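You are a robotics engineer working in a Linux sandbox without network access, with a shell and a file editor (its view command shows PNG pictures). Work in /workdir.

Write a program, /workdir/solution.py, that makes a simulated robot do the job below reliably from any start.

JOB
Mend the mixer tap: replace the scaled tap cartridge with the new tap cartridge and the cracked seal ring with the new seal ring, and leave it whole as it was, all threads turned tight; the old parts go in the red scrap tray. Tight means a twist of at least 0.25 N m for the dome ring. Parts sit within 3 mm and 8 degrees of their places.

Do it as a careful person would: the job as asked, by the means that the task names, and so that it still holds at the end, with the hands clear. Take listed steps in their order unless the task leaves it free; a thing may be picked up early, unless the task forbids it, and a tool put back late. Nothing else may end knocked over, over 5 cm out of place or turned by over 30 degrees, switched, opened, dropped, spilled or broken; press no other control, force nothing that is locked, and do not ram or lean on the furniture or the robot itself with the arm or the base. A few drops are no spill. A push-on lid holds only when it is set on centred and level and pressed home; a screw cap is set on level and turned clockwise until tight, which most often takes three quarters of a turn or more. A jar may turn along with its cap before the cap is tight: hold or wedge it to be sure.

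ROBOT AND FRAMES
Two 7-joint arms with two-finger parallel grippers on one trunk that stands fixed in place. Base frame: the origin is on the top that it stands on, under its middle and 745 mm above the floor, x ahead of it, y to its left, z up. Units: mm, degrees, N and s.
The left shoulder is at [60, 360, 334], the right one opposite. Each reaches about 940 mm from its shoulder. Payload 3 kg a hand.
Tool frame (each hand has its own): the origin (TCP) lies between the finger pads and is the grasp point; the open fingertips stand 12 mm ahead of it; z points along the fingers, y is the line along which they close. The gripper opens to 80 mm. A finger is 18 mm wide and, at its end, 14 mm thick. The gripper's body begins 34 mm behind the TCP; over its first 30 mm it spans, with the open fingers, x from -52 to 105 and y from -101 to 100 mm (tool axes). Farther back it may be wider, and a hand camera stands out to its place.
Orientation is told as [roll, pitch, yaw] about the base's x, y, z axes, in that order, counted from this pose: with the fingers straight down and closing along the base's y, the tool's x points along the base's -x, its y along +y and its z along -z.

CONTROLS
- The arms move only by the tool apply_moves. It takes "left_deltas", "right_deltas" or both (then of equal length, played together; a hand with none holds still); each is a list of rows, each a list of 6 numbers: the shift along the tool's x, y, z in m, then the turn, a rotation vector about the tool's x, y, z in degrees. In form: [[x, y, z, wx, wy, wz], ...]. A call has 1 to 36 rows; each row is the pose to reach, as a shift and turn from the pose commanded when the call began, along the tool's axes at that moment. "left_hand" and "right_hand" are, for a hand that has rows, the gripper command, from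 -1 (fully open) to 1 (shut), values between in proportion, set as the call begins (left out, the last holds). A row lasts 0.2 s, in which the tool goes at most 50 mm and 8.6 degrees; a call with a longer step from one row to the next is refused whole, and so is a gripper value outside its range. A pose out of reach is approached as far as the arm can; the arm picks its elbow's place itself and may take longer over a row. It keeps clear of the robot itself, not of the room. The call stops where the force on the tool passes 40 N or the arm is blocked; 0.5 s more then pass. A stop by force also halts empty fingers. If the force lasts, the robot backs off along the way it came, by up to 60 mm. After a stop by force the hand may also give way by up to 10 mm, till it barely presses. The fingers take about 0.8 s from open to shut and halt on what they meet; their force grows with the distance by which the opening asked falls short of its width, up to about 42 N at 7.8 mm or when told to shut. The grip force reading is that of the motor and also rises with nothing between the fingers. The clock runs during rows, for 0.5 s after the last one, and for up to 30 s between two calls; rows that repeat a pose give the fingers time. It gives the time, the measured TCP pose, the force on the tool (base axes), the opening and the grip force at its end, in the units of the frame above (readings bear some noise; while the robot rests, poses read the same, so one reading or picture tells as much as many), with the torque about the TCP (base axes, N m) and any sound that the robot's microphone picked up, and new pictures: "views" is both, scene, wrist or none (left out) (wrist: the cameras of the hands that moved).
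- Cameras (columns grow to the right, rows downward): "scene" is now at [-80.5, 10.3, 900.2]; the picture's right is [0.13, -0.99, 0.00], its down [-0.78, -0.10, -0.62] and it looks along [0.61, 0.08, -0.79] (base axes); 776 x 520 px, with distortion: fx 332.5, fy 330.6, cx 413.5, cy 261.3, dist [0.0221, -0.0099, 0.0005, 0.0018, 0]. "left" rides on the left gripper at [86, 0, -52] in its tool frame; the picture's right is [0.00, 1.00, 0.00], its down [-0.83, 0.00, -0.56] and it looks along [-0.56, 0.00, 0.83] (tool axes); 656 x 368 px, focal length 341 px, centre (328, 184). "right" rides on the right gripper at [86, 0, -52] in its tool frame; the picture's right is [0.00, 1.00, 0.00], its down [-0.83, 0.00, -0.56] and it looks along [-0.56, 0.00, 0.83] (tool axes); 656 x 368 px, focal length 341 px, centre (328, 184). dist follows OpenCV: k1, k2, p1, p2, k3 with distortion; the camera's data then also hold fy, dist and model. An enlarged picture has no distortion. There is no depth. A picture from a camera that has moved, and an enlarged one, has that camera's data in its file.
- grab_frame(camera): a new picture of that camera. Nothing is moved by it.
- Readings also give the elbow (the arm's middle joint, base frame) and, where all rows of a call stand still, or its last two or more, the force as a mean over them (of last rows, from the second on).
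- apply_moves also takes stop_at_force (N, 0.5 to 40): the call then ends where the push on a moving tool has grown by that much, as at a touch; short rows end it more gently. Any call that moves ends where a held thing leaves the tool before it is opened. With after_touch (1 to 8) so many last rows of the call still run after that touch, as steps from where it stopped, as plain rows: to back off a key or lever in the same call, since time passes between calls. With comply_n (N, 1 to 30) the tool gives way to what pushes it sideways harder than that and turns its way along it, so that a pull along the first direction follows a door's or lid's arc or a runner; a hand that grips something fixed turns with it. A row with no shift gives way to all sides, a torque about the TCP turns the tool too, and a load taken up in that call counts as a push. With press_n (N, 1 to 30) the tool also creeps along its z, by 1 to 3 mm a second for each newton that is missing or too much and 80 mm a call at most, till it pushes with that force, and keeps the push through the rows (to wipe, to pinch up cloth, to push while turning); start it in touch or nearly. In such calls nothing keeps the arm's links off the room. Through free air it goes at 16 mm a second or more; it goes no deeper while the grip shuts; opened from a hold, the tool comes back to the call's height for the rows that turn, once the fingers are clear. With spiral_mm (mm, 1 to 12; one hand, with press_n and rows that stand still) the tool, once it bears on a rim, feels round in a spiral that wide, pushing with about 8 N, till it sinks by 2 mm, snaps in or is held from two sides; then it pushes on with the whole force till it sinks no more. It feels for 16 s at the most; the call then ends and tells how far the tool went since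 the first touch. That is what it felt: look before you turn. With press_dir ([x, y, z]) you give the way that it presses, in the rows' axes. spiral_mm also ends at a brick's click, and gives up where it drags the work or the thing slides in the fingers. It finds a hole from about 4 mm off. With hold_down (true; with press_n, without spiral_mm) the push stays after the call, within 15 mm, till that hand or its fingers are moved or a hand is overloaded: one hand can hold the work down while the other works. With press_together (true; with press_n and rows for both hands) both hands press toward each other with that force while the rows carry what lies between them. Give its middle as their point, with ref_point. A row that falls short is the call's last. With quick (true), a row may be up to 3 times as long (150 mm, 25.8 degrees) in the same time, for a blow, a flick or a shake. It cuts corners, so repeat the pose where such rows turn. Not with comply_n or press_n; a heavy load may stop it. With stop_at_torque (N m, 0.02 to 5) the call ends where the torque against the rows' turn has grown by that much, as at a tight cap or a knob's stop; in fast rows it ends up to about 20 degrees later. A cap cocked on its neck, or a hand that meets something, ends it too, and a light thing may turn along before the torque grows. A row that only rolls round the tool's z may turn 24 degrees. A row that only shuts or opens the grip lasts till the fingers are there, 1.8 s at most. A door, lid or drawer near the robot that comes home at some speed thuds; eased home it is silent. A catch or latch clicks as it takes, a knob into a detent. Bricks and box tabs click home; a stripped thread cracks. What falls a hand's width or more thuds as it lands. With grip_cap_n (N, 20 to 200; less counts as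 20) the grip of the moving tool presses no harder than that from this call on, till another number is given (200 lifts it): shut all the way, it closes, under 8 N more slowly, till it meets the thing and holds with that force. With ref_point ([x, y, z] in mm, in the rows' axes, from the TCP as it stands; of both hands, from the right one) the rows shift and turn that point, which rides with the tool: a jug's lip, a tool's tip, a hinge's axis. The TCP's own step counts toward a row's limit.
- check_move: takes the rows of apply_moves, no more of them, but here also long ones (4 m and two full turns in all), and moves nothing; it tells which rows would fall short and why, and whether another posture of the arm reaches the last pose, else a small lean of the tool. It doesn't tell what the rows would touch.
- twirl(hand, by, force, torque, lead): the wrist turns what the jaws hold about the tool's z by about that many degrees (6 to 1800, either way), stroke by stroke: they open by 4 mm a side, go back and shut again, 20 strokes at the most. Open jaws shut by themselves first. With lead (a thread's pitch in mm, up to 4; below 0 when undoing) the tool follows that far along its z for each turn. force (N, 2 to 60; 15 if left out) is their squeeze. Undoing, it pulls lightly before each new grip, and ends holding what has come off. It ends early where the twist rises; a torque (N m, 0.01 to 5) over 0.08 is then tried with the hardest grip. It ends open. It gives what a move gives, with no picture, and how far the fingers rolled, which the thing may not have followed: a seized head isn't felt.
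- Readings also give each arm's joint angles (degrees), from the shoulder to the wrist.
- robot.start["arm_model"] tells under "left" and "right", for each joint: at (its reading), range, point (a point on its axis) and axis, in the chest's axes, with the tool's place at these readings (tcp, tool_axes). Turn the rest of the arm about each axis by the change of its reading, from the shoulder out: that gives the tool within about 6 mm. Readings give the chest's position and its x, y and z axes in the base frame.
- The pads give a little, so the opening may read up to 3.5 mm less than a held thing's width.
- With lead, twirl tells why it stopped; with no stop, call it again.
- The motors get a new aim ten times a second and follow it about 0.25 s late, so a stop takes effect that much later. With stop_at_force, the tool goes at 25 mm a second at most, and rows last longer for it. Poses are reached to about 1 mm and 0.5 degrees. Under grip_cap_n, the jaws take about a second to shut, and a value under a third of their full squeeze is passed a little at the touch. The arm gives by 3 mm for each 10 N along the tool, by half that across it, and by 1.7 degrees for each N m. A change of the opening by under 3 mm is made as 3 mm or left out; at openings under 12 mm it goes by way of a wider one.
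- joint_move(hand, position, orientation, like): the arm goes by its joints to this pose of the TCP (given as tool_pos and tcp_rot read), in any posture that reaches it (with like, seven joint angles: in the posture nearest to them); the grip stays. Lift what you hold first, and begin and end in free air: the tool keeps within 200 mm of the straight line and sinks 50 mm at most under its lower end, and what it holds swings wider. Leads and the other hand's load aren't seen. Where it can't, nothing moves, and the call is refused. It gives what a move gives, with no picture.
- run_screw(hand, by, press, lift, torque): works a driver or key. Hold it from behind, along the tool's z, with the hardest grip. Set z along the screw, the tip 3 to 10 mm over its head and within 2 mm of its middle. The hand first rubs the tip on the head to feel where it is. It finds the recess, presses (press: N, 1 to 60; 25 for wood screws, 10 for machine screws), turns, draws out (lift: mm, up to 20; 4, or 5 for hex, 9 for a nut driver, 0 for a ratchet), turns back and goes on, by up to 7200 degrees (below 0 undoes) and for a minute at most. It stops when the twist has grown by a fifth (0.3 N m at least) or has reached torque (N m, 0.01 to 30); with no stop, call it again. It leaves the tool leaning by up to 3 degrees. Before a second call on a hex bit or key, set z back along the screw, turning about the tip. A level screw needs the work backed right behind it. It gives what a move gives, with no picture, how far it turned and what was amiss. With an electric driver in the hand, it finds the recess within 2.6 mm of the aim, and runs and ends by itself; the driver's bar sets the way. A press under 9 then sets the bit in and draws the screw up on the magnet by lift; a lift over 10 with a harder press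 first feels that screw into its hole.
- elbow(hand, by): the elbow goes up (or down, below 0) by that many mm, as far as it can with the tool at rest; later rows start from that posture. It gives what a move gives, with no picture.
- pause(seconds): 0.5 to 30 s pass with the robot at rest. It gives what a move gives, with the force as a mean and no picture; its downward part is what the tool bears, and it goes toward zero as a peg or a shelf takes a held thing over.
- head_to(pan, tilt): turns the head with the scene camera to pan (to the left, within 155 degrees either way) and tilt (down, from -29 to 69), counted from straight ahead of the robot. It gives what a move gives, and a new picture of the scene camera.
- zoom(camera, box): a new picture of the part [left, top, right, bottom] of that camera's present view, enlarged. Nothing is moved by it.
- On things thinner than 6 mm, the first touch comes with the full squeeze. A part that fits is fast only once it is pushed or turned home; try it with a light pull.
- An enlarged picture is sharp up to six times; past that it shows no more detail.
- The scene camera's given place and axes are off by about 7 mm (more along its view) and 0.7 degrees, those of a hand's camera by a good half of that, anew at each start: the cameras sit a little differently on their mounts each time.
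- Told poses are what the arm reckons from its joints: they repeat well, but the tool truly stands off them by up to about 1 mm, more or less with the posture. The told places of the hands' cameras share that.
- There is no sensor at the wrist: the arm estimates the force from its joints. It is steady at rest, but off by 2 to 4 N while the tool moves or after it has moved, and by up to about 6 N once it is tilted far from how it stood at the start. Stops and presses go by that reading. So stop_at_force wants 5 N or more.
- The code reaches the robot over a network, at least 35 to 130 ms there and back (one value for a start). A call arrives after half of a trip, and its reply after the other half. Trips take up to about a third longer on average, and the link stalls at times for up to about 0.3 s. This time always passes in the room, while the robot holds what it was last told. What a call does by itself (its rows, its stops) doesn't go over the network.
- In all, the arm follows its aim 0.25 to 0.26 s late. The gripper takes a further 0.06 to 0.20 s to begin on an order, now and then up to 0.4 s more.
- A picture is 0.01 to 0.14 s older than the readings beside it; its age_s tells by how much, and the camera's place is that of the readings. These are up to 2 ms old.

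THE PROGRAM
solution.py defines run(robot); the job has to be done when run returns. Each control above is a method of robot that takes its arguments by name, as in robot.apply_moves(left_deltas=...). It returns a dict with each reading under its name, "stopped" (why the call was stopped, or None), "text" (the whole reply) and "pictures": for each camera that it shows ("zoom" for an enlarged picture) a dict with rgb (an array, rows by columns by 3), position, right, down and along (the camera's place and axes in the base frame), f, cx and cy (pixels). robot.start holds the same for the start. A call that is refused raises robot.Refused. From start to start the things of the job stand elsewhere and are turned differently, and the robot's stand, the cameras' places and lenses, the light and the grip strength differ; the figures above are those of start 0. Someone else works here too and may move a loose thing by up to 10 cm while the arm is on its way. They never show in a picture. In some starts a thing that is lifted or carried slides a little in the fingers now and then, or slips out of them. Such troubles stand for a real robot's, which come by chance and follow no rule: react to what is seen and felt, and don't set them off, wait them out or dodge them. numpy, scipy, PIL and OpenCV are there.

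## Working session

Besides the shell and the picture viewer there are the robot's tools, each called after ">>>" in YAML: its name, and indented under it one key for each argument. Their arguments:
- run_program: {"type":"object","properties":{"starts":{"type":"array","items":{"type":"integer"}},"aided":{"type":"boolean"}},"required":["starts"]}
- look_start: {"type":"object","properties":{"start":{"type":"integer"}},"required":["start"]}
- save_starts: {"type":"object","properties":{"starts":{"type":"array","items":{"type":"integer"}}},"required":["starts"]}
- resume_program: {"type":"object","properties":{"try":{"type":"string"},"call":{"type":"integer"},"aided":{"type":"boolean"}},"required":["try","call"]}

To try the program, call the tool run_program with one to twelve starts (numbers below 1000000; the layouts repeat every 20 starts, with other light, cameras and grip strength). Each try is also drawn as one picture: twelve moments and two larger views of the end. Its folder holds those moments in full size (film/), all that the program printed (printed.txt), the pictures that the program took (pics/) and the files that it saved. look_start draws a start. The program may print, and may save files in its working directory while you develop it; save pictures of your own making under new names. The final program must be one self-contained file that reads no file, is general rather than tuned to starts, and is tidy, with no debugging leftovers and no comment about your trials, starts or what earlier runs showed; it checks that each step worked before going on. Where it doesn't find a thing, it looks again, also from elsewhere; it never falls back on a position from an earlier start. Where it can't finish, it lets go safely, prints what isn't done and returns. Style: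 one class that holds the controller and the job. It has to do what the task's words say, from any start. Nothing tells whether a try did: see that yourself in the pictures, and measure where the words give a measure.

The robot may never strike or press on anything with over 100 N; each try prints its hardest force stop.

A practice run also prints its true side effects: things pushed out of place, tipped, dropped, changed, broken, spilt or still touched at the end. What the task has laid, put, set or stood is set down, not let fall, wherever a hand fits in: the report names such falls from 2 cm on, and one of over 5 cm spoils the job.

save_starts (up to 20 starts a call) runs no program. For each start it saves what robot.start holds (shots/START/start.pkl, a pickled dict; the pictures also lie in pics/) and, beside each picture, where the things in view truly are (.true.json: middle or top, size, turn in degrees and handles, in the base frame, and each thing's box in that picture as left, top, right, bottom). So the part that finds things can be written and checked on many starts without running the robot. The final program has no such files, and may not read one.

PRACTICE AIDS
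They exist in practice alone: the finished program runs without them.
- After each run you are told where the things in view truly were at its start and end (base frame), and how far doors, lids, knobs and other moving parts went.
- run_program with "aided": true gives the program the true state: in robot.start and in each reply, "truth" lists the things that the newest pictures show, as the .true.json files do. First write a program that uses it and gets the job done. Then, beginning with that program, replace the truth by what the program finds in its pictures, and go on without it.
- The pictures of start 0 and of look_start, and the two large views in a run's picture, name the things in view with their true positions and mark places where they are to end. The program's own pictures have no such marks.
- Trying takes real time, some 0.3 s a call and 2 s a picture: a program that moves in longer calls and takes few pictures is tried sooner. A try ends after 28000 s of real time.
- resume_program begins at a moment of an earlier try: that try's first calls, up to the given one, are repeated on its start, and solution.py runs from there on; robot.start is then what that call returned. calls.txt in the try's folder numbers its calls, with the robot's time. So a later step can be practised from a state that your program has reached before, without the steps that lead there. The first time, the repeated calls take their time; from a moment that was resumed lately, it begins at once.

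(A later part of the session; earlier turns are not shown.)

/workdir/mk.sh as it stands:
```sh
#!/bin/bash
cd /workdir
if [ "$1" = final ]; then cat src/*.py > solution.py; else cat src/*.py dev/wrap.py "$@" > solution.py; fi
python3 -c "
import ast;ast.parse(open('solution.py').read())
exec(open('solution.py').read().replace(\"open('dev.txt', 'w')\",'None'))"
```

>>> run_program:
  starts: [60,61,62,63,64,65,66,67,68,69,70,71]

```text
start 60: the program ran to its end; ended at 586 s after 350 calls; force stops 0; side effects: none; picture: runs/074_start60/film.png
truly, at the start (base frame, mm): tap cartridge middle [479.0, 140.0, 46.0], turned -72.0 degrees; seal ring middle [612.0, 202.0, 23.0], turned 45.0 degrees; dome ring middle [502.0, 21.0, 98.0], turned 45.0 degrees; tap lever middle [525.0, -2.0, 131.0], turned 45.0 degrees; red scrap tray top [674.0, 90.0, 16.0], turned 45.0 degrees; mixer tap leaflet middle [270.0, 176.0, 133.0], turned 44.0 degrees; blue pyjama top middle [421.0, 582.0, 39.0], its own corners (two of the hem, then the upper outer ends) [[609.0, 566.0, 2.0], [404.0, 769.0, 2.0], [387.0, 647.0, 47.0], [481.0, 546.0, 47.0]], the middle of its top edge [491.0, 654.0, 47.0], 43% lying open; tap body middle [521.0, 2.0, 54.0], turned 45.0 degrees; scrap tray middle [674.0, 90.0, 25.0], turned 45.0 degrees; mixer tap board middle [513.0, 11.0, 11.0], turned 45.0 degrees
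truly, at the end (base frame, mm): tap cartridge middle [503.0, 20.0, 98.0], turned 45.0 degrees; seal ring middle [502.0, 21.0, 99.0], turned 41.0 degrees; dome ring middle [501.0, 22.0, 98.0], turned 162.0 degrees; tap lever middle [524.0, -2.0, 131.0], turned 45.0 degrees; scaled tap cartridge middle [648.0, 61.0, 50.0], turned 46.0 degrees; cracked seal ring middle [701.0, 119.0, 19.0], turned 139.0 degrees; red scrap tray top [674.0, 90.0, 16.0], turned 45.0 degrees; blue pyjama top middle [421.0, 582.0, 39.0], its own corners (two of the hem, then the upper outer ends) [[609.0, 566.0, 2.0], [404.0, 769.0, 2.0], [387.0, 647.0, 47.0], [481.0, 546.0, 47.0]], the middle of its top edge [491.0, 654.0, 47.0], 43% lying open
The tap is mended.

start 61: the program ran to its end; ended at 728 s after 430 calls; force stops 0; side effects: none; picture: runs/074_start61/film.png
truly, at the start (base frame, mm): tap cartridge middle [568.0, 112.0, 46.0], turned -11.0 degrees; seal ring middle [612.0, 202.0, 23.0], turned 45.0 degrees; dome ring middle [502.0, 21.0, 98.0], turned 45.0 degrees; tap lever middle [525.0, -2.0, 131.0], turned 45.0 degrees; red scrap tray top [674.0, 90.0, 16.0], turned 45.0 degrees; tap body middle [521.0, 2.0, 54.0], turned 45.0 degrees; mixer tap board middle [513.0, 11.0, 11.0], turned 45.0 degrees; scrap tray middle [674.0, 90.0, 25.0], turned 45.0 degrees; blue pyjama top middle [421.0, 582.0, 39.0], its own corners (two of the hem, then the upper outer ends) [[609.0, 566.0, 2.0], [404.0, 769.0, 2.0], [387.0, 647.0, 47.0], [481.0, 546.0, 47.0]], the middle of its top edge [491.0, 654.0, 47.0], 43% lying open; mixer tap leaflet middle [263.0, 151.0, 133.0], turned 54.0 degrees
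truly, at the end (base frame, mm): tap cartridge middle [504.0, 21.0, 98.0], turned 44.0 degrees; seal ring middle [503.0, 21.0, 99.0], turned 29.0 degrees; dome ring middle [503.0, 21.0, 98.0], turned 164.0 degrees; tap lever middle [526.0, -2.0, 131.0], turned 44.0 degrees; scaled tap cartridge middle [648.0, 60.0, 50.0], turned 44.0 degrees; cracked seal ring middle [702.0, 118.0, 19.0], turned 152.0 degrees; red scrap tray top [674.0, 90.0, 16.0], turned 45.0 degrees; blue pyjama top middle [421.0, 582.0, 39.0], its own corners (two of the hem, then the upper outer ends) [[609.0, 566.0, 2.0], [404.0, 769.0, 2.0], [387.0, 647.0, 47.0], [481.0, 546.0, 47.0]], the middle of its top edge [491.0, 654.0, 47.0], 43% lying open
Trouble in fitting the new cartridge: the new cartridge slipped out of the fingers
The tap is mended.

start 62: the program ran to its end; ended at 584 s after 347 calls; force stops 0; side effects: none; picture: runs/074_start62/film.png
truly, at the start (base frame, mm): tap cartridge middle [508.0, 147.0, 46.0], turned 19.0 degrees; seal ring middle [541.0, 202.0, 23.0], turned 45.0 degrees; dome ring middle [431.0, 21.0, 98.0], turned 45.0 degrees; tap lever middle [454.0, -2.0, 131.0], turned 45.0 degrees; red scrap tray top [603.0, 90.0, 16.0], turned 45.0 degrees; scrap tray middle [603.0, 90.0, 25.0], turned 45.0 degrees; tap body middle [450.0, 2.0, 54.0], turned 45.0 degrees
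truly, at the end (base frame, mm): tap cartridge middle [433.0, 20.0, 98.0], turned 44.0 degrees; seal ring middle [432.0, 21.0, 99.0], turned 29.0 degrees; dome ring middle [432.0, 21.0, 98.0], turned 157.0 degrees; tap lever middle [454.0, -3.0, 131.0], turned 42.0 degrees; scaled tap cartridge middle [577.0, 62.0, 50.0], turned 45.0 degrees; cracked seal ring middle [632.0, 117.0, 19.0], turned 148.0 degrees; red scrap tray top [604.0, 90.0, 16.0], turned 45.0 degrees; blue pyjama top middle [350.0, 582.0, 39.0], its own corners (two of the hem, then the upper outer ends) [[538.0, 566.0, 2.0], [334.0, 769.0, 2.0], [316.0, 647.0, 47.0], [410.0, 546.0, 47.0]], the middle of its top edge [420.0, 654.0, 47.0], 43% lying open
Trouble in fitting the dome ring: the dome ring has moved
The tap is mended.

start 63: the program ran to its end; ended at 595 s after 346 calls; force stops 0; side effects: none; picture: runs/074_start63/film.png
truly, at the start (base frame, mm): tap cartridge middle [547.0, 214.0, 46.0], turned -131.0 degrees; seal ring middle [612.0, 202.0, 23.0], turned 45.0 degrees; dome ring middle [502.0, 21.0, 98.0], turned 45.0 degrees; tap lever middle [525.0, -2.0, 131.0], turned 45.0 degrees; red scrap tray top [672.0, 130.0, 16.0], turned -129.0 degrees; tap body middle [521.0, 2.0, 54.0], turned 45.0 degrees; mixer tap board middle [513.0, 11.0, 11.0], turned 45.0 degrees; scrap tray middle [672.0, 130.0, 25.0], turned -129.0 degrees; mixer tap leaflet middle [260.0, 151.0, 133.0], turned 49.0 degrees; blue pyjama top middle [421.0, 582.0, 39.0], its own corners (two of the hem, then the upper outer ends) [[609.0, 566.0, 2.0], [404.0, 769.0, 2.0], [387.0, 647.0, 47.0], [481.0, 546.0, 47.0]], the middle of its top edge [491.0, 654.0, 47.0], 43% lying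 open
truly, at the end (base frame, mm): tap cartridge middle [504.0, 21.0, 98.0], turned 45.0 degrees; seal ring middle [502.0, 22.0, 99.0], turned 28.0 degrees; dome ring middle [503.0, 21.0, 98.0], turned 166.0 degrees; tap lever middle [525.0, -2.0, 131.0], turned 44.0 degrees; scaled tap cartridge middle [652.0, 102.0, 50.0], turned 33.0 degrees; cracked seal ring middle [701.0, 160.0, 19.0], turned -70.0 degrees; red scrap tray top [677.0, 131.0, 16.0], turned -132.0 degrees; blue pyjama top middle [421.0, 582.0, 39.0], its own corners (two of the hem, then the upper outer ends) [[609.0, 566.0, 2.0], [404.0, 769.0, 2.0], [387.0, 647.0, 47.0], [481.0, 546.0, 47.0]], the middle of its top edge [491.0, 654.0, 47.0], 43% lying open
The tap is mended.

start 64: the program ran to its end; ended at 643 s after 370 calls; force stops 0; side effects: none; picture: runs/074_start64/film.png
truly, at the start (base frame, mm): tap cartridge middle [484.0, 123.0, 46.0], turned 74.0 degrees; seal ring middle [541.0, 202.0, 23.0], turned 45.0 degrees; dome ring middle [431.0, 21.0, 98.0], turned 45.0 degrees; tap lever middle [454.0, -2.0, 131.0], turned 45.0 degrees; red scrap tray top [603.0, 90.0, 16.0], turned 45.0 degrees; tap body middle [450.0, 2.0, 54.0], turned 45.0 degrees; mixer tap board middle [442.0, 11.0, 11.0], turned 45.0 degrees; scrap tray middle [603.0, 90.0, 25.0], turned 45.0 degrees; blue pyjama top middle [350.0, 582.0, 39.0], its own corners (two of the hem, then the upper outer ends) [[538.0, 566.0, 2.0], [334.0, 769.0, 2.0], [316.0, 647.0, 47.0], [410.0, 546.0, 47.0]], the middle of its top edge [420.0, 654.0, 47.0], 43% lying open
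truly, at the end (base frame, mm): tap cartridge middle [432.0, 21.0, 98.0], turned 44.0 degrees; seal ring middle [431.0, 22.0, 99.0], turned 29.0 degrees; dome ring middle [431.0, 22.0, 98.0], turned 152.0 degrees; tap lever middle [454.0, -2.0, 131.0], turned 44.0 degrees; scaled tap cartridge middle [577.0, 62.0, 50.0], turned 45.0 degrees; cracked seal ring middle [632.0, 118.0, 19.0], turned 135.0 degrees; red scrap tray top [603.0, 90.0, 16.0], turned 45.0 degrees; blue pyjama top middle [350.0, 582.0, 39.0], its own corners (two of the hem, then the upper outer ends) [[538.0, 566.0, 2.0], [334.0, 769.0, 2.0], [316.0, 647.0, 47.0], [410.0, 546.0, 47.0]], the middle of its top edge [420.0, 654.0, 47.0], 43% lying open
Trouble in fitting the lever: the lever slipped out of the fingers
The tap is mended.

start 65: the program ran to its end; ended at 590 s after 346 calls; force stops 0; side effects: none; picture: runs/074_start65/film.png
truly, at the start (base frame, mm): tap cartridge middle [454.0, 109.0, 46.0], turned 180.0 degrees; seal ring middle [612.0, 202.0, 23.0], turned 45.0 degrees; dome ring middle [502.0, 21.0, 98.0], turned 45.0 degrees; tap lever middle [525.0, -2.0, 131.0], turned 45.0 degrees; red scrap tray top [674.0, 90.0, 16.0], turned 45.0 degrees; tap body middle [521.0, 2.0, 54.0], turned 45.0 degrees; mixer tap board middle [513.0, 11.0, 11.0], turned 45.0 degrees; scrap tray middle [674.0, 90.0, 25.0], turned 45.0 degrees
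truly, at the end (base frame, mm): tap cartridge middle [504.0, 21.0, 98.0], turned 46.0 degrees; seal ring middle [503.0, 22.0, 99.0], turned 30.0 degrees; dome ring middle [502.0, 21.0, 98.0], turned 165.0 degrees; tap lever middle [526.0, -1.0, 131.0], turned 47.0 degrees; scaled tap cartridge middle [648.0, 62.0, 50.0], turned 45.0 degrees; cracked seal ring middle [702.0, 117.0, 19.0], turned 141.0 degrees; red scrap tray top [674.0, 90.0, 16.0], turned 45.0 degrees; blue pyjama top middle [421.0, 582.0, 39.0], its own corners (two of the hem, then the upper outer ends) [[609.0, 566.0, 2.0], [404.0, 769.0, 2.0], [387.0, 647.0, 47.0], [481.0, 546.0, 47.0]], the middle of its top edge [491.0, 654.0, 47.0], 43% lying open
The tap is mended.

start 66: the program ran to its end; ended at 688 s after 397 calls; force stops 0; side effects: none; picture: runs/074_start66/film.png
truly, at the start (base frame, mm): tap cartridge middle [382.0, 113.0, 46.0], turned -174.0 degrees; seal ring middle [541.0, 202.0, 23.0], turned 45.0 degrees; dome ring middle [431.0, 21.0, 98.0], turned 45.0 degrees; tap lever middle [454.0, -2.0, 131.0], turned 45.0 degrees; red scrap tray top [603.0, 90.0, 16.0], turned 45.0 degrees; mixer tap leaflet middle [232.0, 204.0, 133.0], turned 39.0 degrees; tap body middle [450.0, 2.0, 54.0], turned 45.0 degrees; mixer tap board middle [442.0, 11.0, 11.0], turned 45.0 degrees; scrap tray middle [603.0, 90.0, 25.0], turned 45.0 degrees; blue pyjama top middle [350.0, 582.0, 39.0], its own corners (two of the hem, then the upper outer ends) [[538.0, 566.0, 2.0], [334.0, 769.0, 2.0], [316.0, 647.0, 47.0], [410.0, 546.0, 47.0]], the middle of its top edge [420.0, 654.0, 47.0], 43% lying open
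truly, at the end (base frame, mm): tap cartridge middle [432.0, 20.0, 98.0], turned 46.0 degrees; seal ring middle [432.0, 22.0, 99.0], turned 45.0 degrees; dome ring middle [432.0, 21.0, 98.0], turned 156.0 degrees; tap lever middle [455.0, -2.0, 131.0], turned 45.0 degrees; scaled tap cartridge middle [577.0, 61.0, 50.0], turned 45.0 degrees; cracked seal ring middle [631.0, 117.0, 19.0], turned 150.0 degrees; red scrap tray top [604.0, 90.0, 16.0], turned 45.0 degrees; blue pyjama top middle [350.0, 582.0, 39.0], its own corners (two of the hem, then the upper outer ends) [[538.0, 566.0, 2.0], [334.0, 769.0, 2.0], [316.0, 647.0, 47.0], [410.0, 546.0, 47.0]], the middle of its top edge [420.0, 654.0, 47.0], 43% lying open
Trouble in fitting the new cartridge: the new cartridge slipped out of the fingers
Trouble in fitting the new seal ring: the new seal ring slipped out of the fingers
The tap is mended.

start 67: the program ran to its end; ended at 600 s after 362 calls; force stops 2, the hardest at 40 N; side effects: none; picture: runs/074_start67/film.png
truly, at the start (base frame, mm): tap cartridge middle [590.0, 318.0, 18.0], turned -42.0 degrees; seal ring middle [541.0, 202.0, 23.0], turned 45.0 degrees; dome ring middle [431.0, 21.0, 98.0], turned 45.0 degrees; tap lever middle [454.0, -2.0, 131.0], turned 45.0 degrees; red scrap tray top [593.0, 69.0, 16.0], turned -134.0 degrees; tap body middle [450.0, 2.0, 54.0], turned 45.0 degrees; mixer tap board middle [442.0, 11.0, 11.0], turned 45.0 degrees; scrap tray middle [593.0, 69.0, 25.0], turned -134.0 degrees; mixer tap leaflet middle [240.0, 217.0, 133.0], turned 53.0 degrees; blue pyjama top middle [350.0, 582.0, 39.0], its own corners (two of the hem, then the upper outer ends) [[538.0, 566.0,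 2.0], [334.0, 769.0, 2.0], [316.0, 647.0, 47.0], [410.0, 546.0, 47.0]], the middle of its top edge [420.0, 654.0, 47.0], 43% lying open
truly, at the end (base frame, mm): tap cartridge middle [431.0, 20.0, 98.0], turned 44.0 degrees; seal ring middle [431.0, 21.0, 99.0], turned 42.0 degrees; dome ring middle [431.0, 21.0, 98.0], turned -136.0 degrees; tap lever middle [453.0, -2.0, 131.0], turned 44.0 degrees; scaled tap cartridge middle [568.0, 41.0, 50.0], turned 46.0 degrees; cracked seal ring middle [619.0, 97.0, 19.0], turned 136.0 degrees; red scrap tray top [592.0, 70.0, 16.0], turned -134.0 degrees; blue pyjama top middle [350.0, 582.0, 39.0], its own corners (two of the hem, then the upper outer ends) [[538.0, 566.0, 2.0], [334.0, 769.0, 2.0], [316.0, 647.0, 47.0], [410.0, 546.0, 47.0]], the middle of its top edge [420.0, 654.0, 47.0], 43% lying open
The tap is mended.

start 68: the program ran to its end; ended at 574 s after 360 calls; force stops 0; side effects: none; picture: runs/074_start68/film.png
truly, at the start (base frame, mm): tap cartridge middle [454.0, 134.0, 46.0], turned -77.0 degrees; seal ring middle [541.0, 202.0, 23.0], turned 45.0 degrees; dome ring middle [431.0, 21.0, 98.0], turned 45.0 degrees; tap lever middle [454.0, -2.0, 131.0], turned 45.0 degrees; red scrap tray top [580.0, 51.0, 16.0], turned 142.0 degrees; scrap tray middle [580.0, 51.0, 25.0], turned 142.0 degrees; tap body middle [450.0, 2.0, 54.0], turned 45.0 degrees; mixer tap board middle [442.0, 11.0, 11.0], turned 45.0 degrees; mixer tap leaflet middle [216.0, 206.0, 133.0], turned 31.0 degrees
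truly, at the end (base frame, mm): tap cartridge middle [434.0, 21.0, 98.0], turned 45.0 degrees; seal ring middle [434.0, 22.0, 99.0], turned 60.0 degrees; dome ring middle [432.0, 22.0, 98.0], turned 179.0 degrees; tap lever middle [455.0, -2.0, 131.0], turned 44.0 degrees; scaled tap cartridge middle [551.0, 76.0, 50.0], turned 51.0 degrees; cracked seal ring middle [611.0, 28.0, 19.0], turned 39.0 degrees; red scrap tray top [580.0, 51.0, 16.0], turned 142.0 degrees; blue pyjama top middle [350.0, 582.0, 39.0], its own corners (two of the hem, then the upper outer ends) [[538.0, 566.0, 2.0], [334.0, 769.0, 2.0], [316.0, 647.0, 47.0], [410.0, 546.0, 47.0]], the middle of its top edge [420.0, 654.0, 47.0], 43% lying open
Trouble in fitting the new cartridge: the new cartridge has moved
The tap is mended.

start 69: the program ran to its end; ended at 528 s after 321 calls; force stops 0; side effects: none; picture: runs/074_start69/film.png
truly, at the start (base frame, mm): tap cartridge middle [428.0, 219.0, 46.0], turned 116.0 degrees; seal ring middle [506.0, 237.0, 23.0], turned 45.0 degrees; dome ring middle [396.0, 57.0, 98.0], turned 45.0 degrees; tap lever middle [419.0, 34.0, 131.0], turned 45.0 degrees; red scrap tray top [568.0, 125.0, 16.0], turned 45.0 degrees; mixer tap leaflet middle [199.0, 217.0, 133.0], turned 44.0 degrees; scrap tray middle [568.0, 125.0, 25.0], turned 45.0 degrees; tap body middle [415.0, 38.0, 54.0], turned 45.0 degrees; blue pyjama top middle [315.0, 618.0, 39.0], its own corners (two of the hem, then the upper outer ends) [[503.0, 601.0, 2.0], [298.0, 804.0, 2.0], [281.0, 682.0, 47.0], [375.0, 582.0, 47.0]], the middle of its top edge [385.0, 689.0, 47.0], 43% lying open; mixer tap board middle [407.0, 46.0, 11.0], turned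 45.0 degrees
truly, at the end (base frame, mm): tap cartridge middle [397.0, 56.0, 98.0], turned 46.0 degrees; seal ring middle [397.0, 57.0, 99.0], turned 16.0 degrees; dome ring middle [396.0, 57.0, 98.0], turned 146.0 degrees; tap lever middle [419.0, 33.0, 131.0], turned 45.0 degrees; scaled tap cartridge middle [542.0, 96.0, 50.0], turned 45.0 degrees; cracked seal ring middle [595.0, 153.0, 19.0], turned 135.0 degrees; red scrap tray top [568.0, 125.0, 16.0], turned 45.0 degrees; blue pyjama top middle [315.0, 618.0, 39.0], its own corners (two of the hem, then the upper outer ends) [[503.0, 601.0, 2.0], [298.0, 804.0, 2.0], [281.0, 682.0, 47.0], [375.0, 582.0, 47.0]], the middle of its top edge [385.0, 689.0, 47.0], 43% lying open
The tap is mended.

start 70: the program ran to its end; ended at 524 s after 317 calls; force stops 0; side effects: none; picture: runs/074_start70/film.png
truly, at the start (base frame, mm): tap cartridge middle [529.0, 267.0, 46.0], turned -34.0 degrees; seal ring middle [541.0, 202.0, 23.0], turned 45.0 degrees; dome ring middle [431.0, 21.0, 98.0], turned 45.0 degrees; tap lever middle [454.0, -2.0, 131.0], turned 45.0 degrees; red scrap tray top [585.0, 115.0, 16.0], turned -125.0 degrees; tap body middle [450.0, 2.0, 54.0], turned 45.0 degrees; mixer tap board middle [442.0, 11.0, 11.0], turned 45.0 degrees; blue pyjama top middle [350.0, 582.0, 39.0], its own corners (two of the hem, then the upper outer ends) [[538.0, 566.0, 2.0], [334.0, 769.0, 2.0], [316.0, 647.0, 47.0], [410.0, 546.0, 47.0]], the middle of its top edge [420.0, 654.0, 47.0], 43% lying open; scrap tray middle [585.0, 115.0, 25.0], turned -125.0 degrees
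truly, at the end (base frame, mm): tap cartridge middle [432.0, 20.0, 98.0], turned 45.0 degrees; seal ring middle [431.0, 21.0, 99.0], turned -15.0 degrees; dome ring middle [431.0, 21.0, 98.0], turned 150.0 degrees; tap lever middle [454.0, -2.0, 131.0], turned 44.0 degrees; scaled tap cartridge middle [564.0, 79.0, 50.0], turned 39.0 degrees; cracked seal ring middle [609.0, 146.0, 19.0], turned 140.0 degrees; red scrap tray top [586.0, 114.0, 16.0], turned -125.0 degrees; blue pyjama top middle [350.0, 582.0, 39.0], its own corners (two of the hem, then the upper outer ends) [[538.0, 566.0, 2.0], [334.0, 769.0, 2.0], [316.0, 647.0, 47.0], [410.0, 546.0, 47.0]], the middle of its top edge [420.0, 654.0, 47.0], 43% lying open
The tap is mended.

start 71: the program ran to its end; ended at 693 s after 400 calls; force stops 1, the hardest at 40 N; side effects: none; picture: runs/074_start71/film.png
truly, at the start (base frame, mm): tap cartridge middle [638.0, 252.0, 16.0], turned 136.0 degrees; seal ring middle [541.0, 202.0, 23.0], turned 45.0 degrees; dome ring middle [431.0, 21.0, 98.0], turned 45.0 degrees; tap lever middle [454.0, -2.0, 131.0], turned 45.0 degrees; red scrap tray top [603.0, 90.0, 16.0], turned 45.0 degrees; scrap tray middle [603.0, 90.0, 25.0], turned 45.0 degrees; tap body middle [450.0, 2.0, 54.0], turned 45.0 degrees
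truly, at the end (base frame, mm): tap cartridge middle [432.0, 20.0, 98.0], turned 45.0 degrees; seal ring middle [431.0, 21.0, 99.0], turned 29.0 degrees; dome ring middle [431.0, 21.0, 98.0], turned 157.0 degrees; tap lever middle [454.0, -2.0, 131.0], turned 45.0 degrees; scaled tap cartridge middle [577.0, 61.0, 50.0], turned 51.0 degrees; cracked seal ring middle [630.0, 116.0, 19.0], turned 144.0 degrees; red scrap tray top [603.0, 90.0, 16.0], turned 45.0 degrees; blue pyjama top middle [350.0, 582.0, 39.0], its own corners (two of the hem, then the upper outer ends) [[538.0, 566.0, 2.0], [334.0, 769.0, 2.0], [316.0, 647.0, 47.0], [410.0, 546.0, 47.0]], the middle of its top edge [420.0, 654.0, 47.0], 43% lying open
Trouble in scrapping the old seal ring: the old seal ring clings to the old cartridge
The tap is mended.
```

View /workdir/runs/074_start63/film.png

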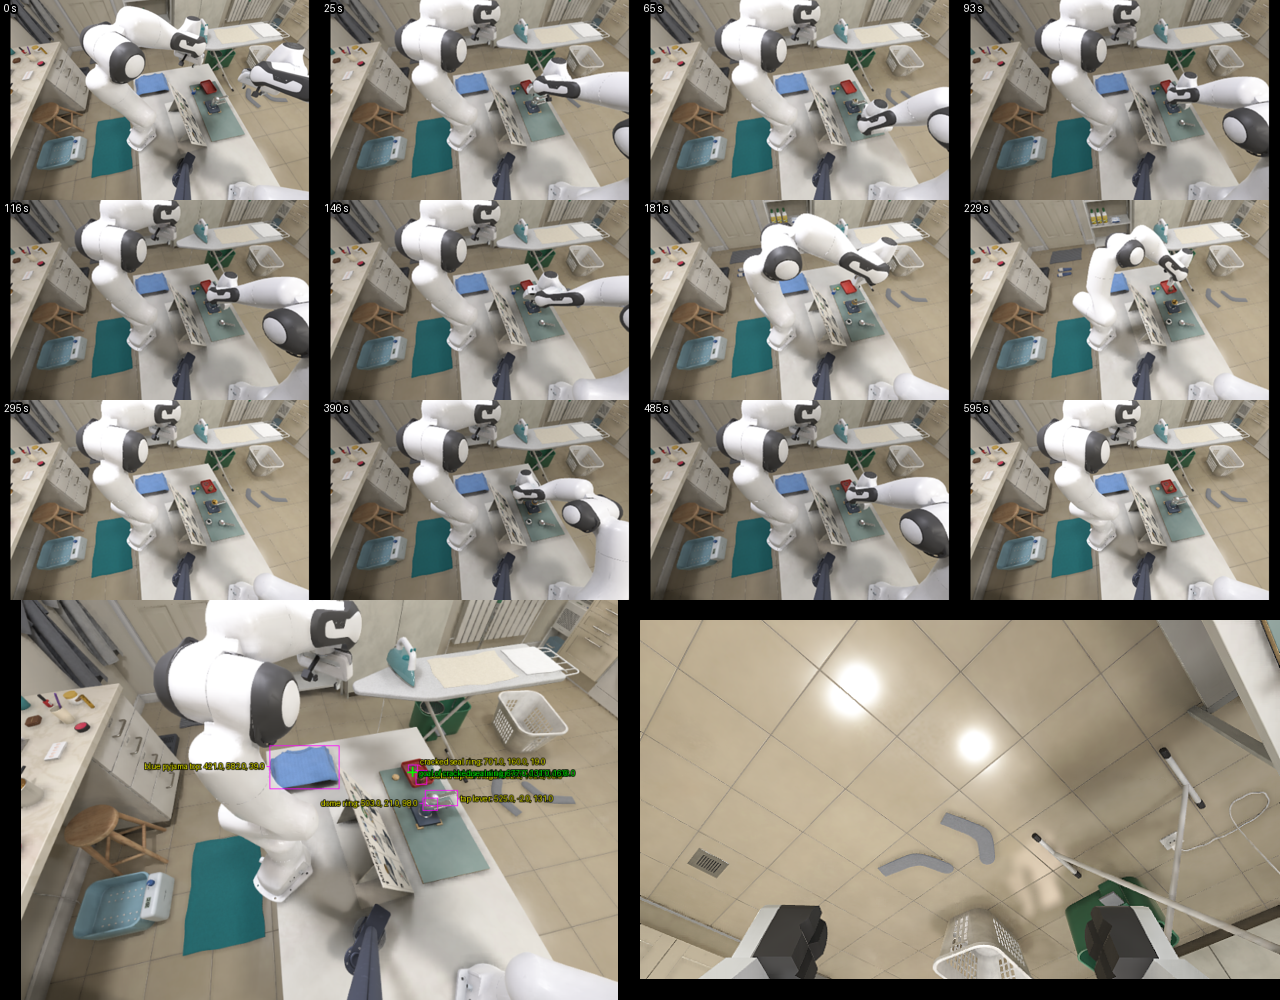

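```bash
cd /workdir; cp solution.py dev/final_074.py; ls runs/074_start63; ls runs/074_start63/film; ./mk.sh
```

```text
calls.txt
film
film.png
pics
printed.txt
solution.py
00_0s.png
01_25s.png
02_65s.png
03_93s.png
04_116s.png
05_146s.png
06_181s.png
07_229s.png
08_295s.png
09_390s.png
10_485s.png
11_595s.png
```

>>> run_program:
  starts: [63,46,52,67]
  aided: true

```text
start 63: the program ran to its end; ended at 578 s after 349 calls; force stops 0; side effects: none; picture: runs/075_start63/film.png
truly, at the start (base frame, mm): tap cartridge middle [547.0, 214.0, 46.0], turned -131.0 degrees; seal ring middle [612.0, 202.0, 23.0], turned 45.0 degrees; dome ring middle [502.0, 21.0, 98.0], turned 45.0 degrees; tap lever middle [525.0, -2.0, 131.0], turned 45.0 degrees; red scrap tray top [672.0, 130.0, 16.0], turned -129.0 degrees; tap body middle [521.0, 2.0, 54.0], turned 45.0 degrees; mixer tap board middle [513.0, 11.0, 11.0], turned 45.0 degrees; scrap tray middle [672.0, 130.0, 25.0], turned -129.0 degrees; mixer tap leaflet middle [260.0, 151.0, 133.0], turned 49.0 degrees; blue pyjama top middle [421.0, 582.0, 39.0], its own corners (two of the hem, then the upper outer ends) [[609.0, 566.0, 2.0], [404.0, 769.0, 2.0], [387.0, 647.0, 47.0], [481.0, 546.0, 47.0]], the middle of its top edge [491.0, 654.0, 47.0], 43% lying open
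truly, at the end (base frame, mm): tap cartridge middle [504.0, 20.0, 98.0], turned 44.0 degrees; seal ring middle [503.0, 21.0, 99.0], turned 20.0 degrees; dome ring middle [502.0, 21.0, 98.0], turned 161.0 degrees; tap lever middle [525.0, -2.0, 131.0], turned 44.0 degrees; scaled tap cartridge middle [648.0, 100.0, 50.0], turned 50.0 degrees; cracked seal ring middle [696.0, 159.0, 19.0], turned -52.0 degrees; red scrap tray top [672.0, 130.0, 16.0], turned -130.0 degrees; blue pyjama top middle [421.0, 582.0, 39.0], its own corners (two of the hem, then the upper outer ends) [[609.0, 566.0, 2.0], [404.0, 769.0, 2.0], [387.0, 647.0, 47.0], [481.0, 546.0, 47.0]], the middle of its top edge [491.0, 654.0, 47.0], 43% lying open
The tap is mended.

start 46: the program ran to its end; ended at 519 s after 326 calls; force stops 0; side effects: none; picture: runs/075_start46/film.png
truly, at the start (base frame, mm): tap cartridge middle [382.0, 113.0, 46.0], turned -174.0 degrees; seal ring middle [541.0, 202.0, 23.0], turned 45.0 degrees; dome ring middle [431.0, 21.0, 98.0], turned 45.0 degrees; tap lever middle [454.0, -2.0, 131.0], turned 45.0 degrees; red scrap tray top [603.0, 90.0, 16.0], turned 45.0 degrees; mixer tap leaflet middle [232.0, 204.0, 133.0], turned 39.0 degrees; scrap tray middle [603.0, 90.0, 25.0], turned 45.0 degrees; tap body middle [450.0, 2.0, 54.0], turned 45.0 degrees
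truly, at the end (base frame, mm): tap cartridge middle [433.0, 21.0, 98.0], turned 45.0 degrees; seal ring middle [431.0, 21.0, 99.0], turned 31.0 degrees; dome ring middle [431.0, 22.0, 98.0], turned 149.0 degrees; tap lever middle [455.0, -1.0, 131.0], turned 46.0 degrees; scaled tap cartridge middle [578.0, 61.0, 50.0], turned 45.0 degrees; cracked seal ring middle [632.0, 117.0, 19.0], turned 149.0 degrees; red scrap tray top [605.0, 89.0, 16.0], turned 44.0 degrees; blue pyjama top middle [350.0, 582.0, 39.0], its own corners (two of the hem, then the upper outer ends) [[538.0, 566.0, 2.0], [334.0, 769.0, 2.0], [316.0, 647.0, 47.0], [410.0, 546.0, 47.0]], the middle of its top edge [420.0, 654.0, 47.0], 43% lying open
The tap is mended.

start 52: the program ran to its end; ended at 627 s after 367 calls; force stops 0; side effects: none; picture: runs/075_start52/film.png
truly, at the start (base frame, mm): tap cartridge middle [692.0, 278.0, 17.0], turned -45.0 degrees; seal ring middle [612.0, 202.0, 23.0], turned 45.0 degrees; dome ring middle [502.0, 21.0, 98.0], turned 45.0 degrees; tap lever middle [525.0, -2.0, 131.0], turned 45.0 degrees; red scrap tray top [674.0, 90.0, 16.0], turned 45.0 degrees; scrap tray middle [674.0, 90.0, 25.0], turned 45.0 degrees; tap body middle [521.0, 2.0, 54.0], turned 45.0 degrees; mixer tap leaflet middle [263.0, 130.0, 133.0], turned 51.0 degrees; mixer tap board middle [513.0, 11.0, 11.0], turned 45.0 degrees; blue pyjama top middle [421.0, 582.0, 39.0], its own corners (two of the hem, then the upper outer ends) [[609.0, 566.0, 2.0], [404.0, 769.0, 2.0], [387.0, 647.0, 47.0], [481.0, 546.0, 47.0]], the middle of its top edge [491.0, 654.0, 47.0], 43% lying open
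truly, at the end (base frame, mm): tap cartridge middle [503.0, 20.0, 98.0], turned 46.0 degrees; seal ring middle [501.0, 20.0, 99.0], turned 29.0 degrees; dome ring middle [502.0, 21.0, 98.0], turned -175.0 degrees; tap lever middle [525.0, -2.0, 131.0], turned 45.0 degrees; scaled tap cartridge middle [648.0, 59.0, 50.0], turned 46.0 degrees; cracked seal ring middle [701.0, 117.0, 19.0], turned 162.0 degrees; red scrap tray top [674.0, 89.0, 16.0], turned 45.0 degrees; blue pyjama top middle [421.0, 582.0, 39.0], its own corners (two of the hem, then the upper outer ends) [[609.0, 566.0, 2.0], [404.0, 769.0, 2.0], [387.0, 647.0, 47.0], [481.0, 546.0, 47.0]], the middle of its top edge [491.0, 654.0, 47.0], 43% lying open
The tap is mended.

start 67: the program ran to its end; ended at 521 s after 311 calls; force stops 5, the hardest at 40 N; side effects: none; picture: runs/075_start67/film.png
truly, at the start (base frame, mm): tap cartridge middle [590.0, 318.0, 18.0], turned -42.0 degrees; seal ring middle [541.0, 202.0, 23.0], turned 45.0 degrees; dome ring middle [431.0, 21.0, 98.0], turned 45.0 degrees; tap lever middle [454.0, -2.0, 131.0], turned 45.0 degrees; red scrap tray top [593.0, 69.0, 16.0], turned -134.0 degrees; tap body middle [450.0, 2.0, 54.0], turned 45.0 degrees; mixer tap board middle [442.0, 11.0, 11.0], turned 45.0 degrees; scrap tray middle [593.0, 69.0, 25.0], turned -134.0 degrees; mixer tap leaflet middle [240.0, 217.0, 133.0], turned 53.0 degrees; blue pyjama top middle [350.0, 582.0, 39.0], its own corners (two of the hem, then the upper outer ends) [[538.0, 566.0, 2.0], [334.0, 769.0, 2.0], [316.0, 647.0, 47.0], [410.0, 546.0, 47.0]], the middle of its top edge [420.0, 654.0, 47.0], 43% lying open
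truly, at the end (base frame, mm): tap cartridge middle [253.0, -110.0, 46.0], turned 46.0 degrees; seal ring middle [541.0, 201.0, 23.0], turned 45.0 degrees; dome ring middle [460.0, 162.0, 24.0], turned 164.0 degrees; tap lever middle [341.0, -124.0, 28.0], turned 15.0 degrees; scaled tap cartridge middle [569.0, 40.0, 50.0], turned 45.0 degrees; cracked seal ring middle [622.0, 96.0, 19.0], turned 134.0 degrees; red scrap tray top [595.0, 68.0, 16.0], turned -136.0 degrees; blue pyjama top middle [350.0, 582.0, 39.0], its own corners (two of the hem, then the upper outer ends) [[538.0, 566.0, 2.0], [334.0, 769.0, 2.0], [316.0, 647.0, 47.0], [410.0, 546.0, 47.0]], the middle of its top edge [420.0, 654.0, 47.0], 43% lying open
Trouble in fitting the new cartridge: the fingers met something at the new cartridge
Trouble in fitting the new cartridge: the fingers met something at the new cartridge
Trouble in fitting the new cartridge: the fingers met something at the new cartridge
Trouble in fitting the new cartridge: the fingers met something at the new cartridge
Trouble in fitting the new cartridge: the fingers met something at the new cartridge
Trouble in fitting the new cartridge: the fingers met something at the new cartridge
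Not done: fitting the new cartridge, fitting the new seal ring, fitting the dome ring, fitting the lever, checking the scrap tray
```

```bash
cd /workdir; grep -v '^    ' runs/075_start67/dev.txt | grep -A36 -m1 '# refit new cartridge' | cut -c1-190 | grep -v refit_tap; grep -n STOP runs/075_start67/dev.txt | cut -c1-60 | head -20
```

```text
# refit new cartridge (call 146 t251.4)
# fit_cartridge (call 146 t251.4)
  calibrate [1.5s] p [430.8, 20.6, 0.0] yaw 45.2 tilt 0.0 | err [0.8, -0.2, -0.0] true yaw 45.0 tilt 0 like 0.66 mount [-1.5, -0.1, 0.7]
  spot [1.3s] new cartridge: p [566.8, 292.7, 17.3] yaw -41.6 tilt 89.7 | err [0.0, -0.5, 0.8] true yaw -42.0 tilt 90 like [0.49, 0.69, 0.75] tint 0.06
# pick_up new cartridge (call 173 t297.9)
  choose [0.0s] ([597.4, 327.0, 17.6, -131.8, -0.0, -19.7], (0, 37))
  confirm [0.1s] new cartridge p [566.9, 292.9, 17.3] yaw -41.7 tilt 89.7 | err [0.2, -0.4, 0.8] true yaw -42.0 tilt 90 like 0.70
# put_down (call 181 t309.1)
  choose [0.8s] ([269.1, -23.3, 60.3, -90.0, -0.0, 58.0], None)
  check_grip [0.2s] new cartridge: True diff [-0.5, 0.0, -0.1] rot [0.0, 1.0, 0.3] like 0.33 p [268.6, -32.5, 59.4] yaw 31.7 tilt 10.8 | err [-0.3, -0.4, 2.0] true yaw 33.0 tilt 10
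  spot [5.8s] new cartridge: p [252.6, -109.2, 12.0] yaw 50.0 tilt 0.0 | err [0.7, -0.2, -0.0] true yaw 46.0 tilt 0 like [0.81, 0.67, 0.65] tint 0.10
  spot [1.3s] new cartridge: p [252.3, -109.6, 12.0] yaw 46.7 tilt 0.0 | err [0.4, -0.6, 0.0] true yaw 46.0 tilt 0 like [0.79, 0.71, 0.77] tint 0.11
# pick_up new cartridge (call 205 t351.3)
  choose [0.0s] None
  choose [0.0s] None
  choose [0.1s] ([248.7, -106.6, 38.4, 140.0, -0.0, 18.0], (199, 44))
  confirm [0.1s] new cartridge p [252.2, -109.2, 12.0] yaw 46.7 tilt 0.0 | err [0.3, -0.3, 0.0] true yaw 46.0 tilt 0 like 0.81
  !! pick_up: the fingers met something at the new cartridge
  !! fit_cartridge: the fingers met something at the new cartridge
  !! refit: the fingers met something at the new cartridge
# free_hand (call 211 t364.0)
# refit new cartridge (call 212 t367.3)
# fit_cartridge (call 212 t367.3)
  spot [1.4s] new cartridge: p [252.1, -109.4, 12.1] yaw 47.3 tilt 0.0 | err [0.2, -0.5, 0.1] true yaw 46.0 tilt 0 like [0.69, 0.65, 0.8] tint 0.10
# pick_up new cartridge (call 223 t383.1)
  choose [0.0s] None
  choose [0.0s] None
  choose [0.2s] ([249.0, -105.8, 38.6, 130.0, -0.0, 18.0], (199, 44))
  confirm [0.0s] new cartridge p [252.2, -109.5, 12.1] yaw 47.3 tilt 0.0 | err [0.3, -0.5, 0.1] true yaw 46.0 tilt 0 like 0.84
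  !! pick_up: the fingers met something at the new cartridge
  !! fit_cartridge: the fingers met something at the new cartridge
  !! refit: the fingers met something at the new cartridge
# free_hand (call 230 t394.1)
# refit new cartridge (call 231 t397.3)
# fit_cartridge (call 231 t397.3)
48:    33 t79.4 r n5 d[-0.1, 0.1, 4.9, -0.0, -0.0, -0.0] {'s
253:    191 t320.9 l n5 d[-4.1, 0.1, 2.7, 0.0, 0.1, 0.1] {'s
280:    211 t364.0 r n15 d[-22.3, -0.3, 67.9, 0.0, -0.1, 0.0
312:    230 t394.1 r n15 d[-22.0, 0.0, 67.7, 0.0, -0.0, 0.0]
344:    249 t422.9 r n15 d[-22.4, 0.1, 67.6, -0.0, 0.0, -0.1
376:    268 t451.6 r n15 d[-22.0, 0.2, 67.6, -0.0, -0.1, -0.
408:    287 t480.8 r n15 d[-22.2, -0.1, 67.6, 0.0, -0.0, -0.
441:    307 t510.7 r n15 d[-22.3, -0.3, 67.3, 0.0, -0.0, -0.
```

View /workdir/runs/075_start67/film.png

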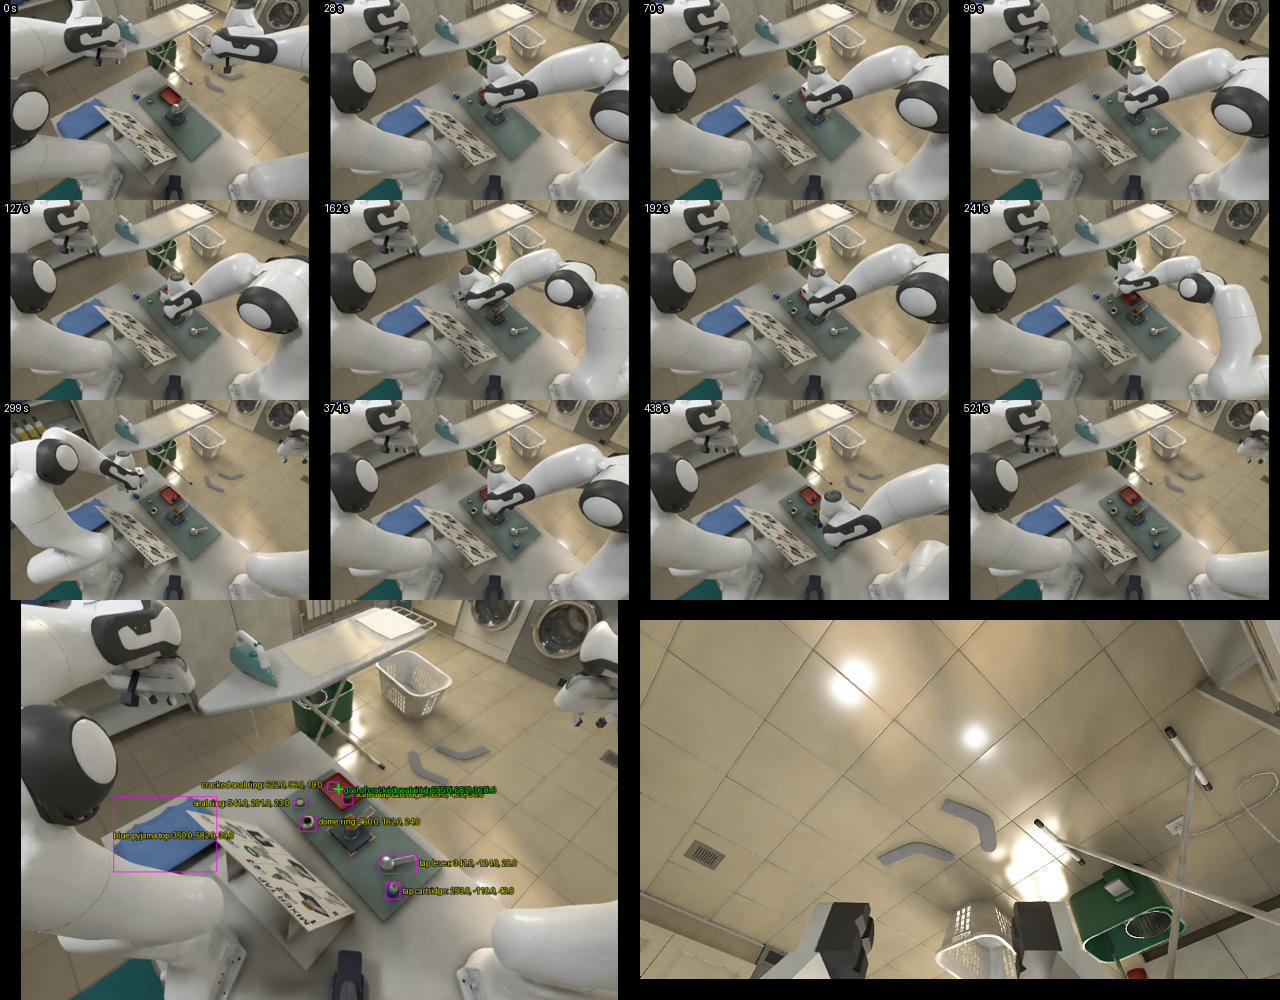

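```bash
cd /workdir; grep -E '^    (18[89]|19[0-9]|20[0-9]|21[0-2]) ' runs/075_start67/dev.txt | grep -v picture | cut -c1-400; grep -v '^    ' runs/075_start67/dev.txt | grep -i 'leaflet\|lever:' | cut -c1-200
```

```text
    188 t316.5 l n27 d[-475.9, -11.5, 94.9, 14.7, 74.0, -42.6]  -> [268.7, -22.8, 104.5] [-0.1, 58.2, -90.4] F [1.3, -1.5, -0.2] T 0.05 w 22.8 g 40.8 J [40, 41, 32, 106, -31, 100, 0] E 527   
    190 t319.1 l n9 d[-33.8, -0.1, 22.1, 0.1, -1.0, -0.4] {'stop_at_force': 12} -> [268.5, -22.4, 64.3] [1.0, 56.8, -88.9] F [0.6, 0.2, 0.7] T 0.06 w 22.8 g 40.6 J [41, 45, 31, 106, -33, 96, 2] E 508   
    191 t320.9 l n5 d[-4.1, 0.1, 2.7, 0.0, 0.1, 0.1] {'stop_at_force': 8} -> [268.4, -22.6, 62.1] [0.9, 56.8, -88.9] F [0.3, 0.7, 1.6] T 0.09 w 22.8 g 40.5 J [41, 45, 31, 106, -33, 96, 2] E 506  STOP stopped in row 5 (left hand): the force on the tool changed by as much as was asked; the commanded pose now li 
    192 t321.9 l n1 d[0.0, 0.0, 0.0, 0.0, 0.0, 0.0] {'left_hand': 0.07250000000000001} -> [268.4, -22.6, 62.0] [0.9, 56.8, -88.9] F [0.6, 0.8, 1.3] T 0.1 w 36.8 g 0.0 J [41, 45, 31, 106, -33, 96, 2] E 506   
    193 t326.7 l n21 d[576.8, 297.8, 268.9, 44.4, -44.0, -81.3]  -> [563.5, 518.5, 400.7] [0.1, 0.1, 0.1] F [-0.1, 0.1, 0.2] T -0.18 w 36.8 g 0.1 J [-13, -6, -4, 115, 0, 71, -17] E 657   
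    194 t330.7 r n16 d[287.2, 491.9, 266.5, 0.1, 0.1, -2.3]  -> [272.3, -27.7, 134.4] [0.0, 0.2, 2.3] F [-0.7, 0.4, -0.8] T -0.37 w 80.0 g 0.0 J [15, -4, 43, 157, 6, 26, 51] E 653   
    196 t334.2 r n14 d[-0.0, -0.1, -0.1, 0.1, -0.1, -100.0]  -> [273.2, -27.6, 134.5] [-0.1, 0.2, 102.6] F [0.1, 0.2, -0.1] T -0.04 w 80.0 g 0.1 J [22, -3, 36, 157, 4, 25, -48] E 653   
    198 t337.6 r n14 d[0.0, 0.3, -0.0, 0.0, -0.1, -99.9]  -> [272.6, -27.7, 134.5] [-0.2, 0.2, -157.3] F [0.3, -0.8, -0.4] T -0.17 w 80.0 g 0.0 J [28, -3, 30, 158, 4, 25, -148] E 653   
    200 t344.4 r n1 d[18.1, 28.6, -0.0, -0.1, -0.1, 5.0]  -> [300.4, -48.0, 134.4] [0.1, 0.1, -162.6] F [-1.7, -0.9, -0.4] T -0.19 w 80.0 g 0.1 J [25, -3, 28, 158, 3, 25, -147] E 653   
    202 t347.9 r n14 d[-0.0, -0.2, -0.1, -0.0, -0.1, 100.0]  -> [300.5, -47.2, 134.3] [-0.2, 0.2, 97.0] F [0.2, 1.3, -1.4] T -0.01 w 80.0 g 0.0 J [21, -3, 32, 157, 3, 25, -47] E 653   
    204 t351.3 r n14 d[0.0, 0.1, -0.1, -0.1, 0.0, 99.8]  -> [300.5, -47.7, 134.2] [0.2, 0.1, -2.6] F [-0.5, -0.5, -0.2] T -0.29 w 80.0 g 0.0 J [17, -3, 36, 158, 5, 25, 51] E 653   
    206 check every row is in reach
    207 check every row is in reach
    208 t355.6 r n1 d[0.0, 0.0, 0.0, 0.0, 0.0, 0.0] {'right_hand': -0.10854569141384096} -> [300.5, -47.6, 134.1] [0.2, 0.1, -2.3] F [-0.3, -0.3, 0.0] T -0.29 w 44.0 g 0.0 J [17, -3, 36, 157, 5, 25, 51] E 653   
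    209 t360.2 r n20 d[49.0, -61.3, 24.6, 22.5, 7.7, -141.0]  -> [248.2, -106.3, 110.4] [0.1, 18.2, 140.1] F [-0.9, 0.8, -2.0] T -0.14 w 44.0 g 0.1 J [19, -10, 40, 168, -29, 25, -54] E 656   
    211 t364.0 r n15 d[-22.3, -0.3, 67.9, 0.0, -0.1, 0.0] {'stop_at_force': 12} -> [248.5, -106.1, 43.5] [0.2, 18.2, 139.9] F [-2.4, -0.1, 2.9] T -0.31 w 44.0 g 0.2 J [14, 13, 36, 160, -71, 27, -22] E 628  STOP stopped in row 15 (right hand): the force on the tool passed its limit at 40 N (the readings are from after th 
    212 t367.3 r n13 d[39.5, 0.4, -120.2, 0.0, -0.0, 0.0]  -> [248.6, -106.1, 169.5] [0.1, 18.1, 139.9] F [-0.6, 0.3, -2.0] T -0.22 w 44.0 g 0.1 J [32, -24, 31, 169, -10, 36, -71] E 652   
  spot [20.4s] leaflet: p [241.6, 216.1, -0.6] yaw 54.1 tilt 0.0 | err [1.6, -0.9, -0.6] true yaw 53.0 tilt 0 like [0.65, 0.0, 0.66, 0.64, 0.38]
  spot [0.1s] lever: p [431.3, 20.8, 115.0] yaw 45.1 tilt 0.0 | err [0.4, -0.2, -0.0] true yaw 45.0 tilt 0 like [0.73, 0.7]
  check_grip [0.2s] lever: True diff [0.3, 0.1, 0.1] rot [0.1, 0.1, 0.2] like 0.64 p [333.2, -93.3, 90.3] yaw 14.9 tilt 0.1 | err [0.6, 0.2, 0.2] true yaw 15.0 tilt 0
  spot [0.1s] lever: p [332.6, -93.0, 11.6] yaw 14.8 tilt 0.0 | err [-0.1, -0.6, -0.4] true yaw 15.0 tilt 0 like [0.68, 0.64]
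```

```bash
cd /workdir; grep -A16 '^def pinches' dev/src_bak4/c_shapes.py; grep -A18 '^def pinches' dev/src_bak3/c_shapes.py | head -22
```

```text
def pinches(solids, pose):
    """Makeshift ways to hold a thing as it lies: wherever the middles of the pads would be the first to meet it."""
    corners, middle = moved(pose, corners_of(solids)), moved(pose, middle_of(solids))
    for heading, roll, pitch in product(range(0, 360, 10), (0, -12, 12), (0, -18, 18, -36, 36)):
        tool = tool_pose(*middle, heading, roll, pitch)
        axes, (x, _, z) = np.linalg.inv(pose) @ tool, moved(np.linalg.inv(tool), corners).T
        xs, zs = np.arange(x.min() - 4, x.max() + 4, 2), z.min() + np.arange(-7, 30, 2)
        sides = flanks(solids, axes, xs, zs)
        core = maximum_filter(sides, (1, 7, 7), origin=(0, 0, -1))
        slope = (np.maximum.accumulate(maximum_filter(sides, (1, 11, 13)), axis=2) - core).max(0)
        widths = core.sum(0)
        for i, j in np.argwhere(((slope < 1.9) & (widths > 7) & (widths < 69))[::2]) * [2, 1]:
            shift = frame((xs[i], (core[0, i, j] - core[1, i, j]) / 2, zs[j]))
            cost = 200 * slope[i, j] + 8 * np.linalg.norm(shift[:3, 3]) + 12 * abs(roll) + 6 * abs(pitch)
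            if (tool @ shift)[2, 3] > corners[:, 2].min() + 11:
                yield grip_way(axes @ shift, widths[i, j], cost, spare=10.0, give=0.6 * widths[i, j])
```

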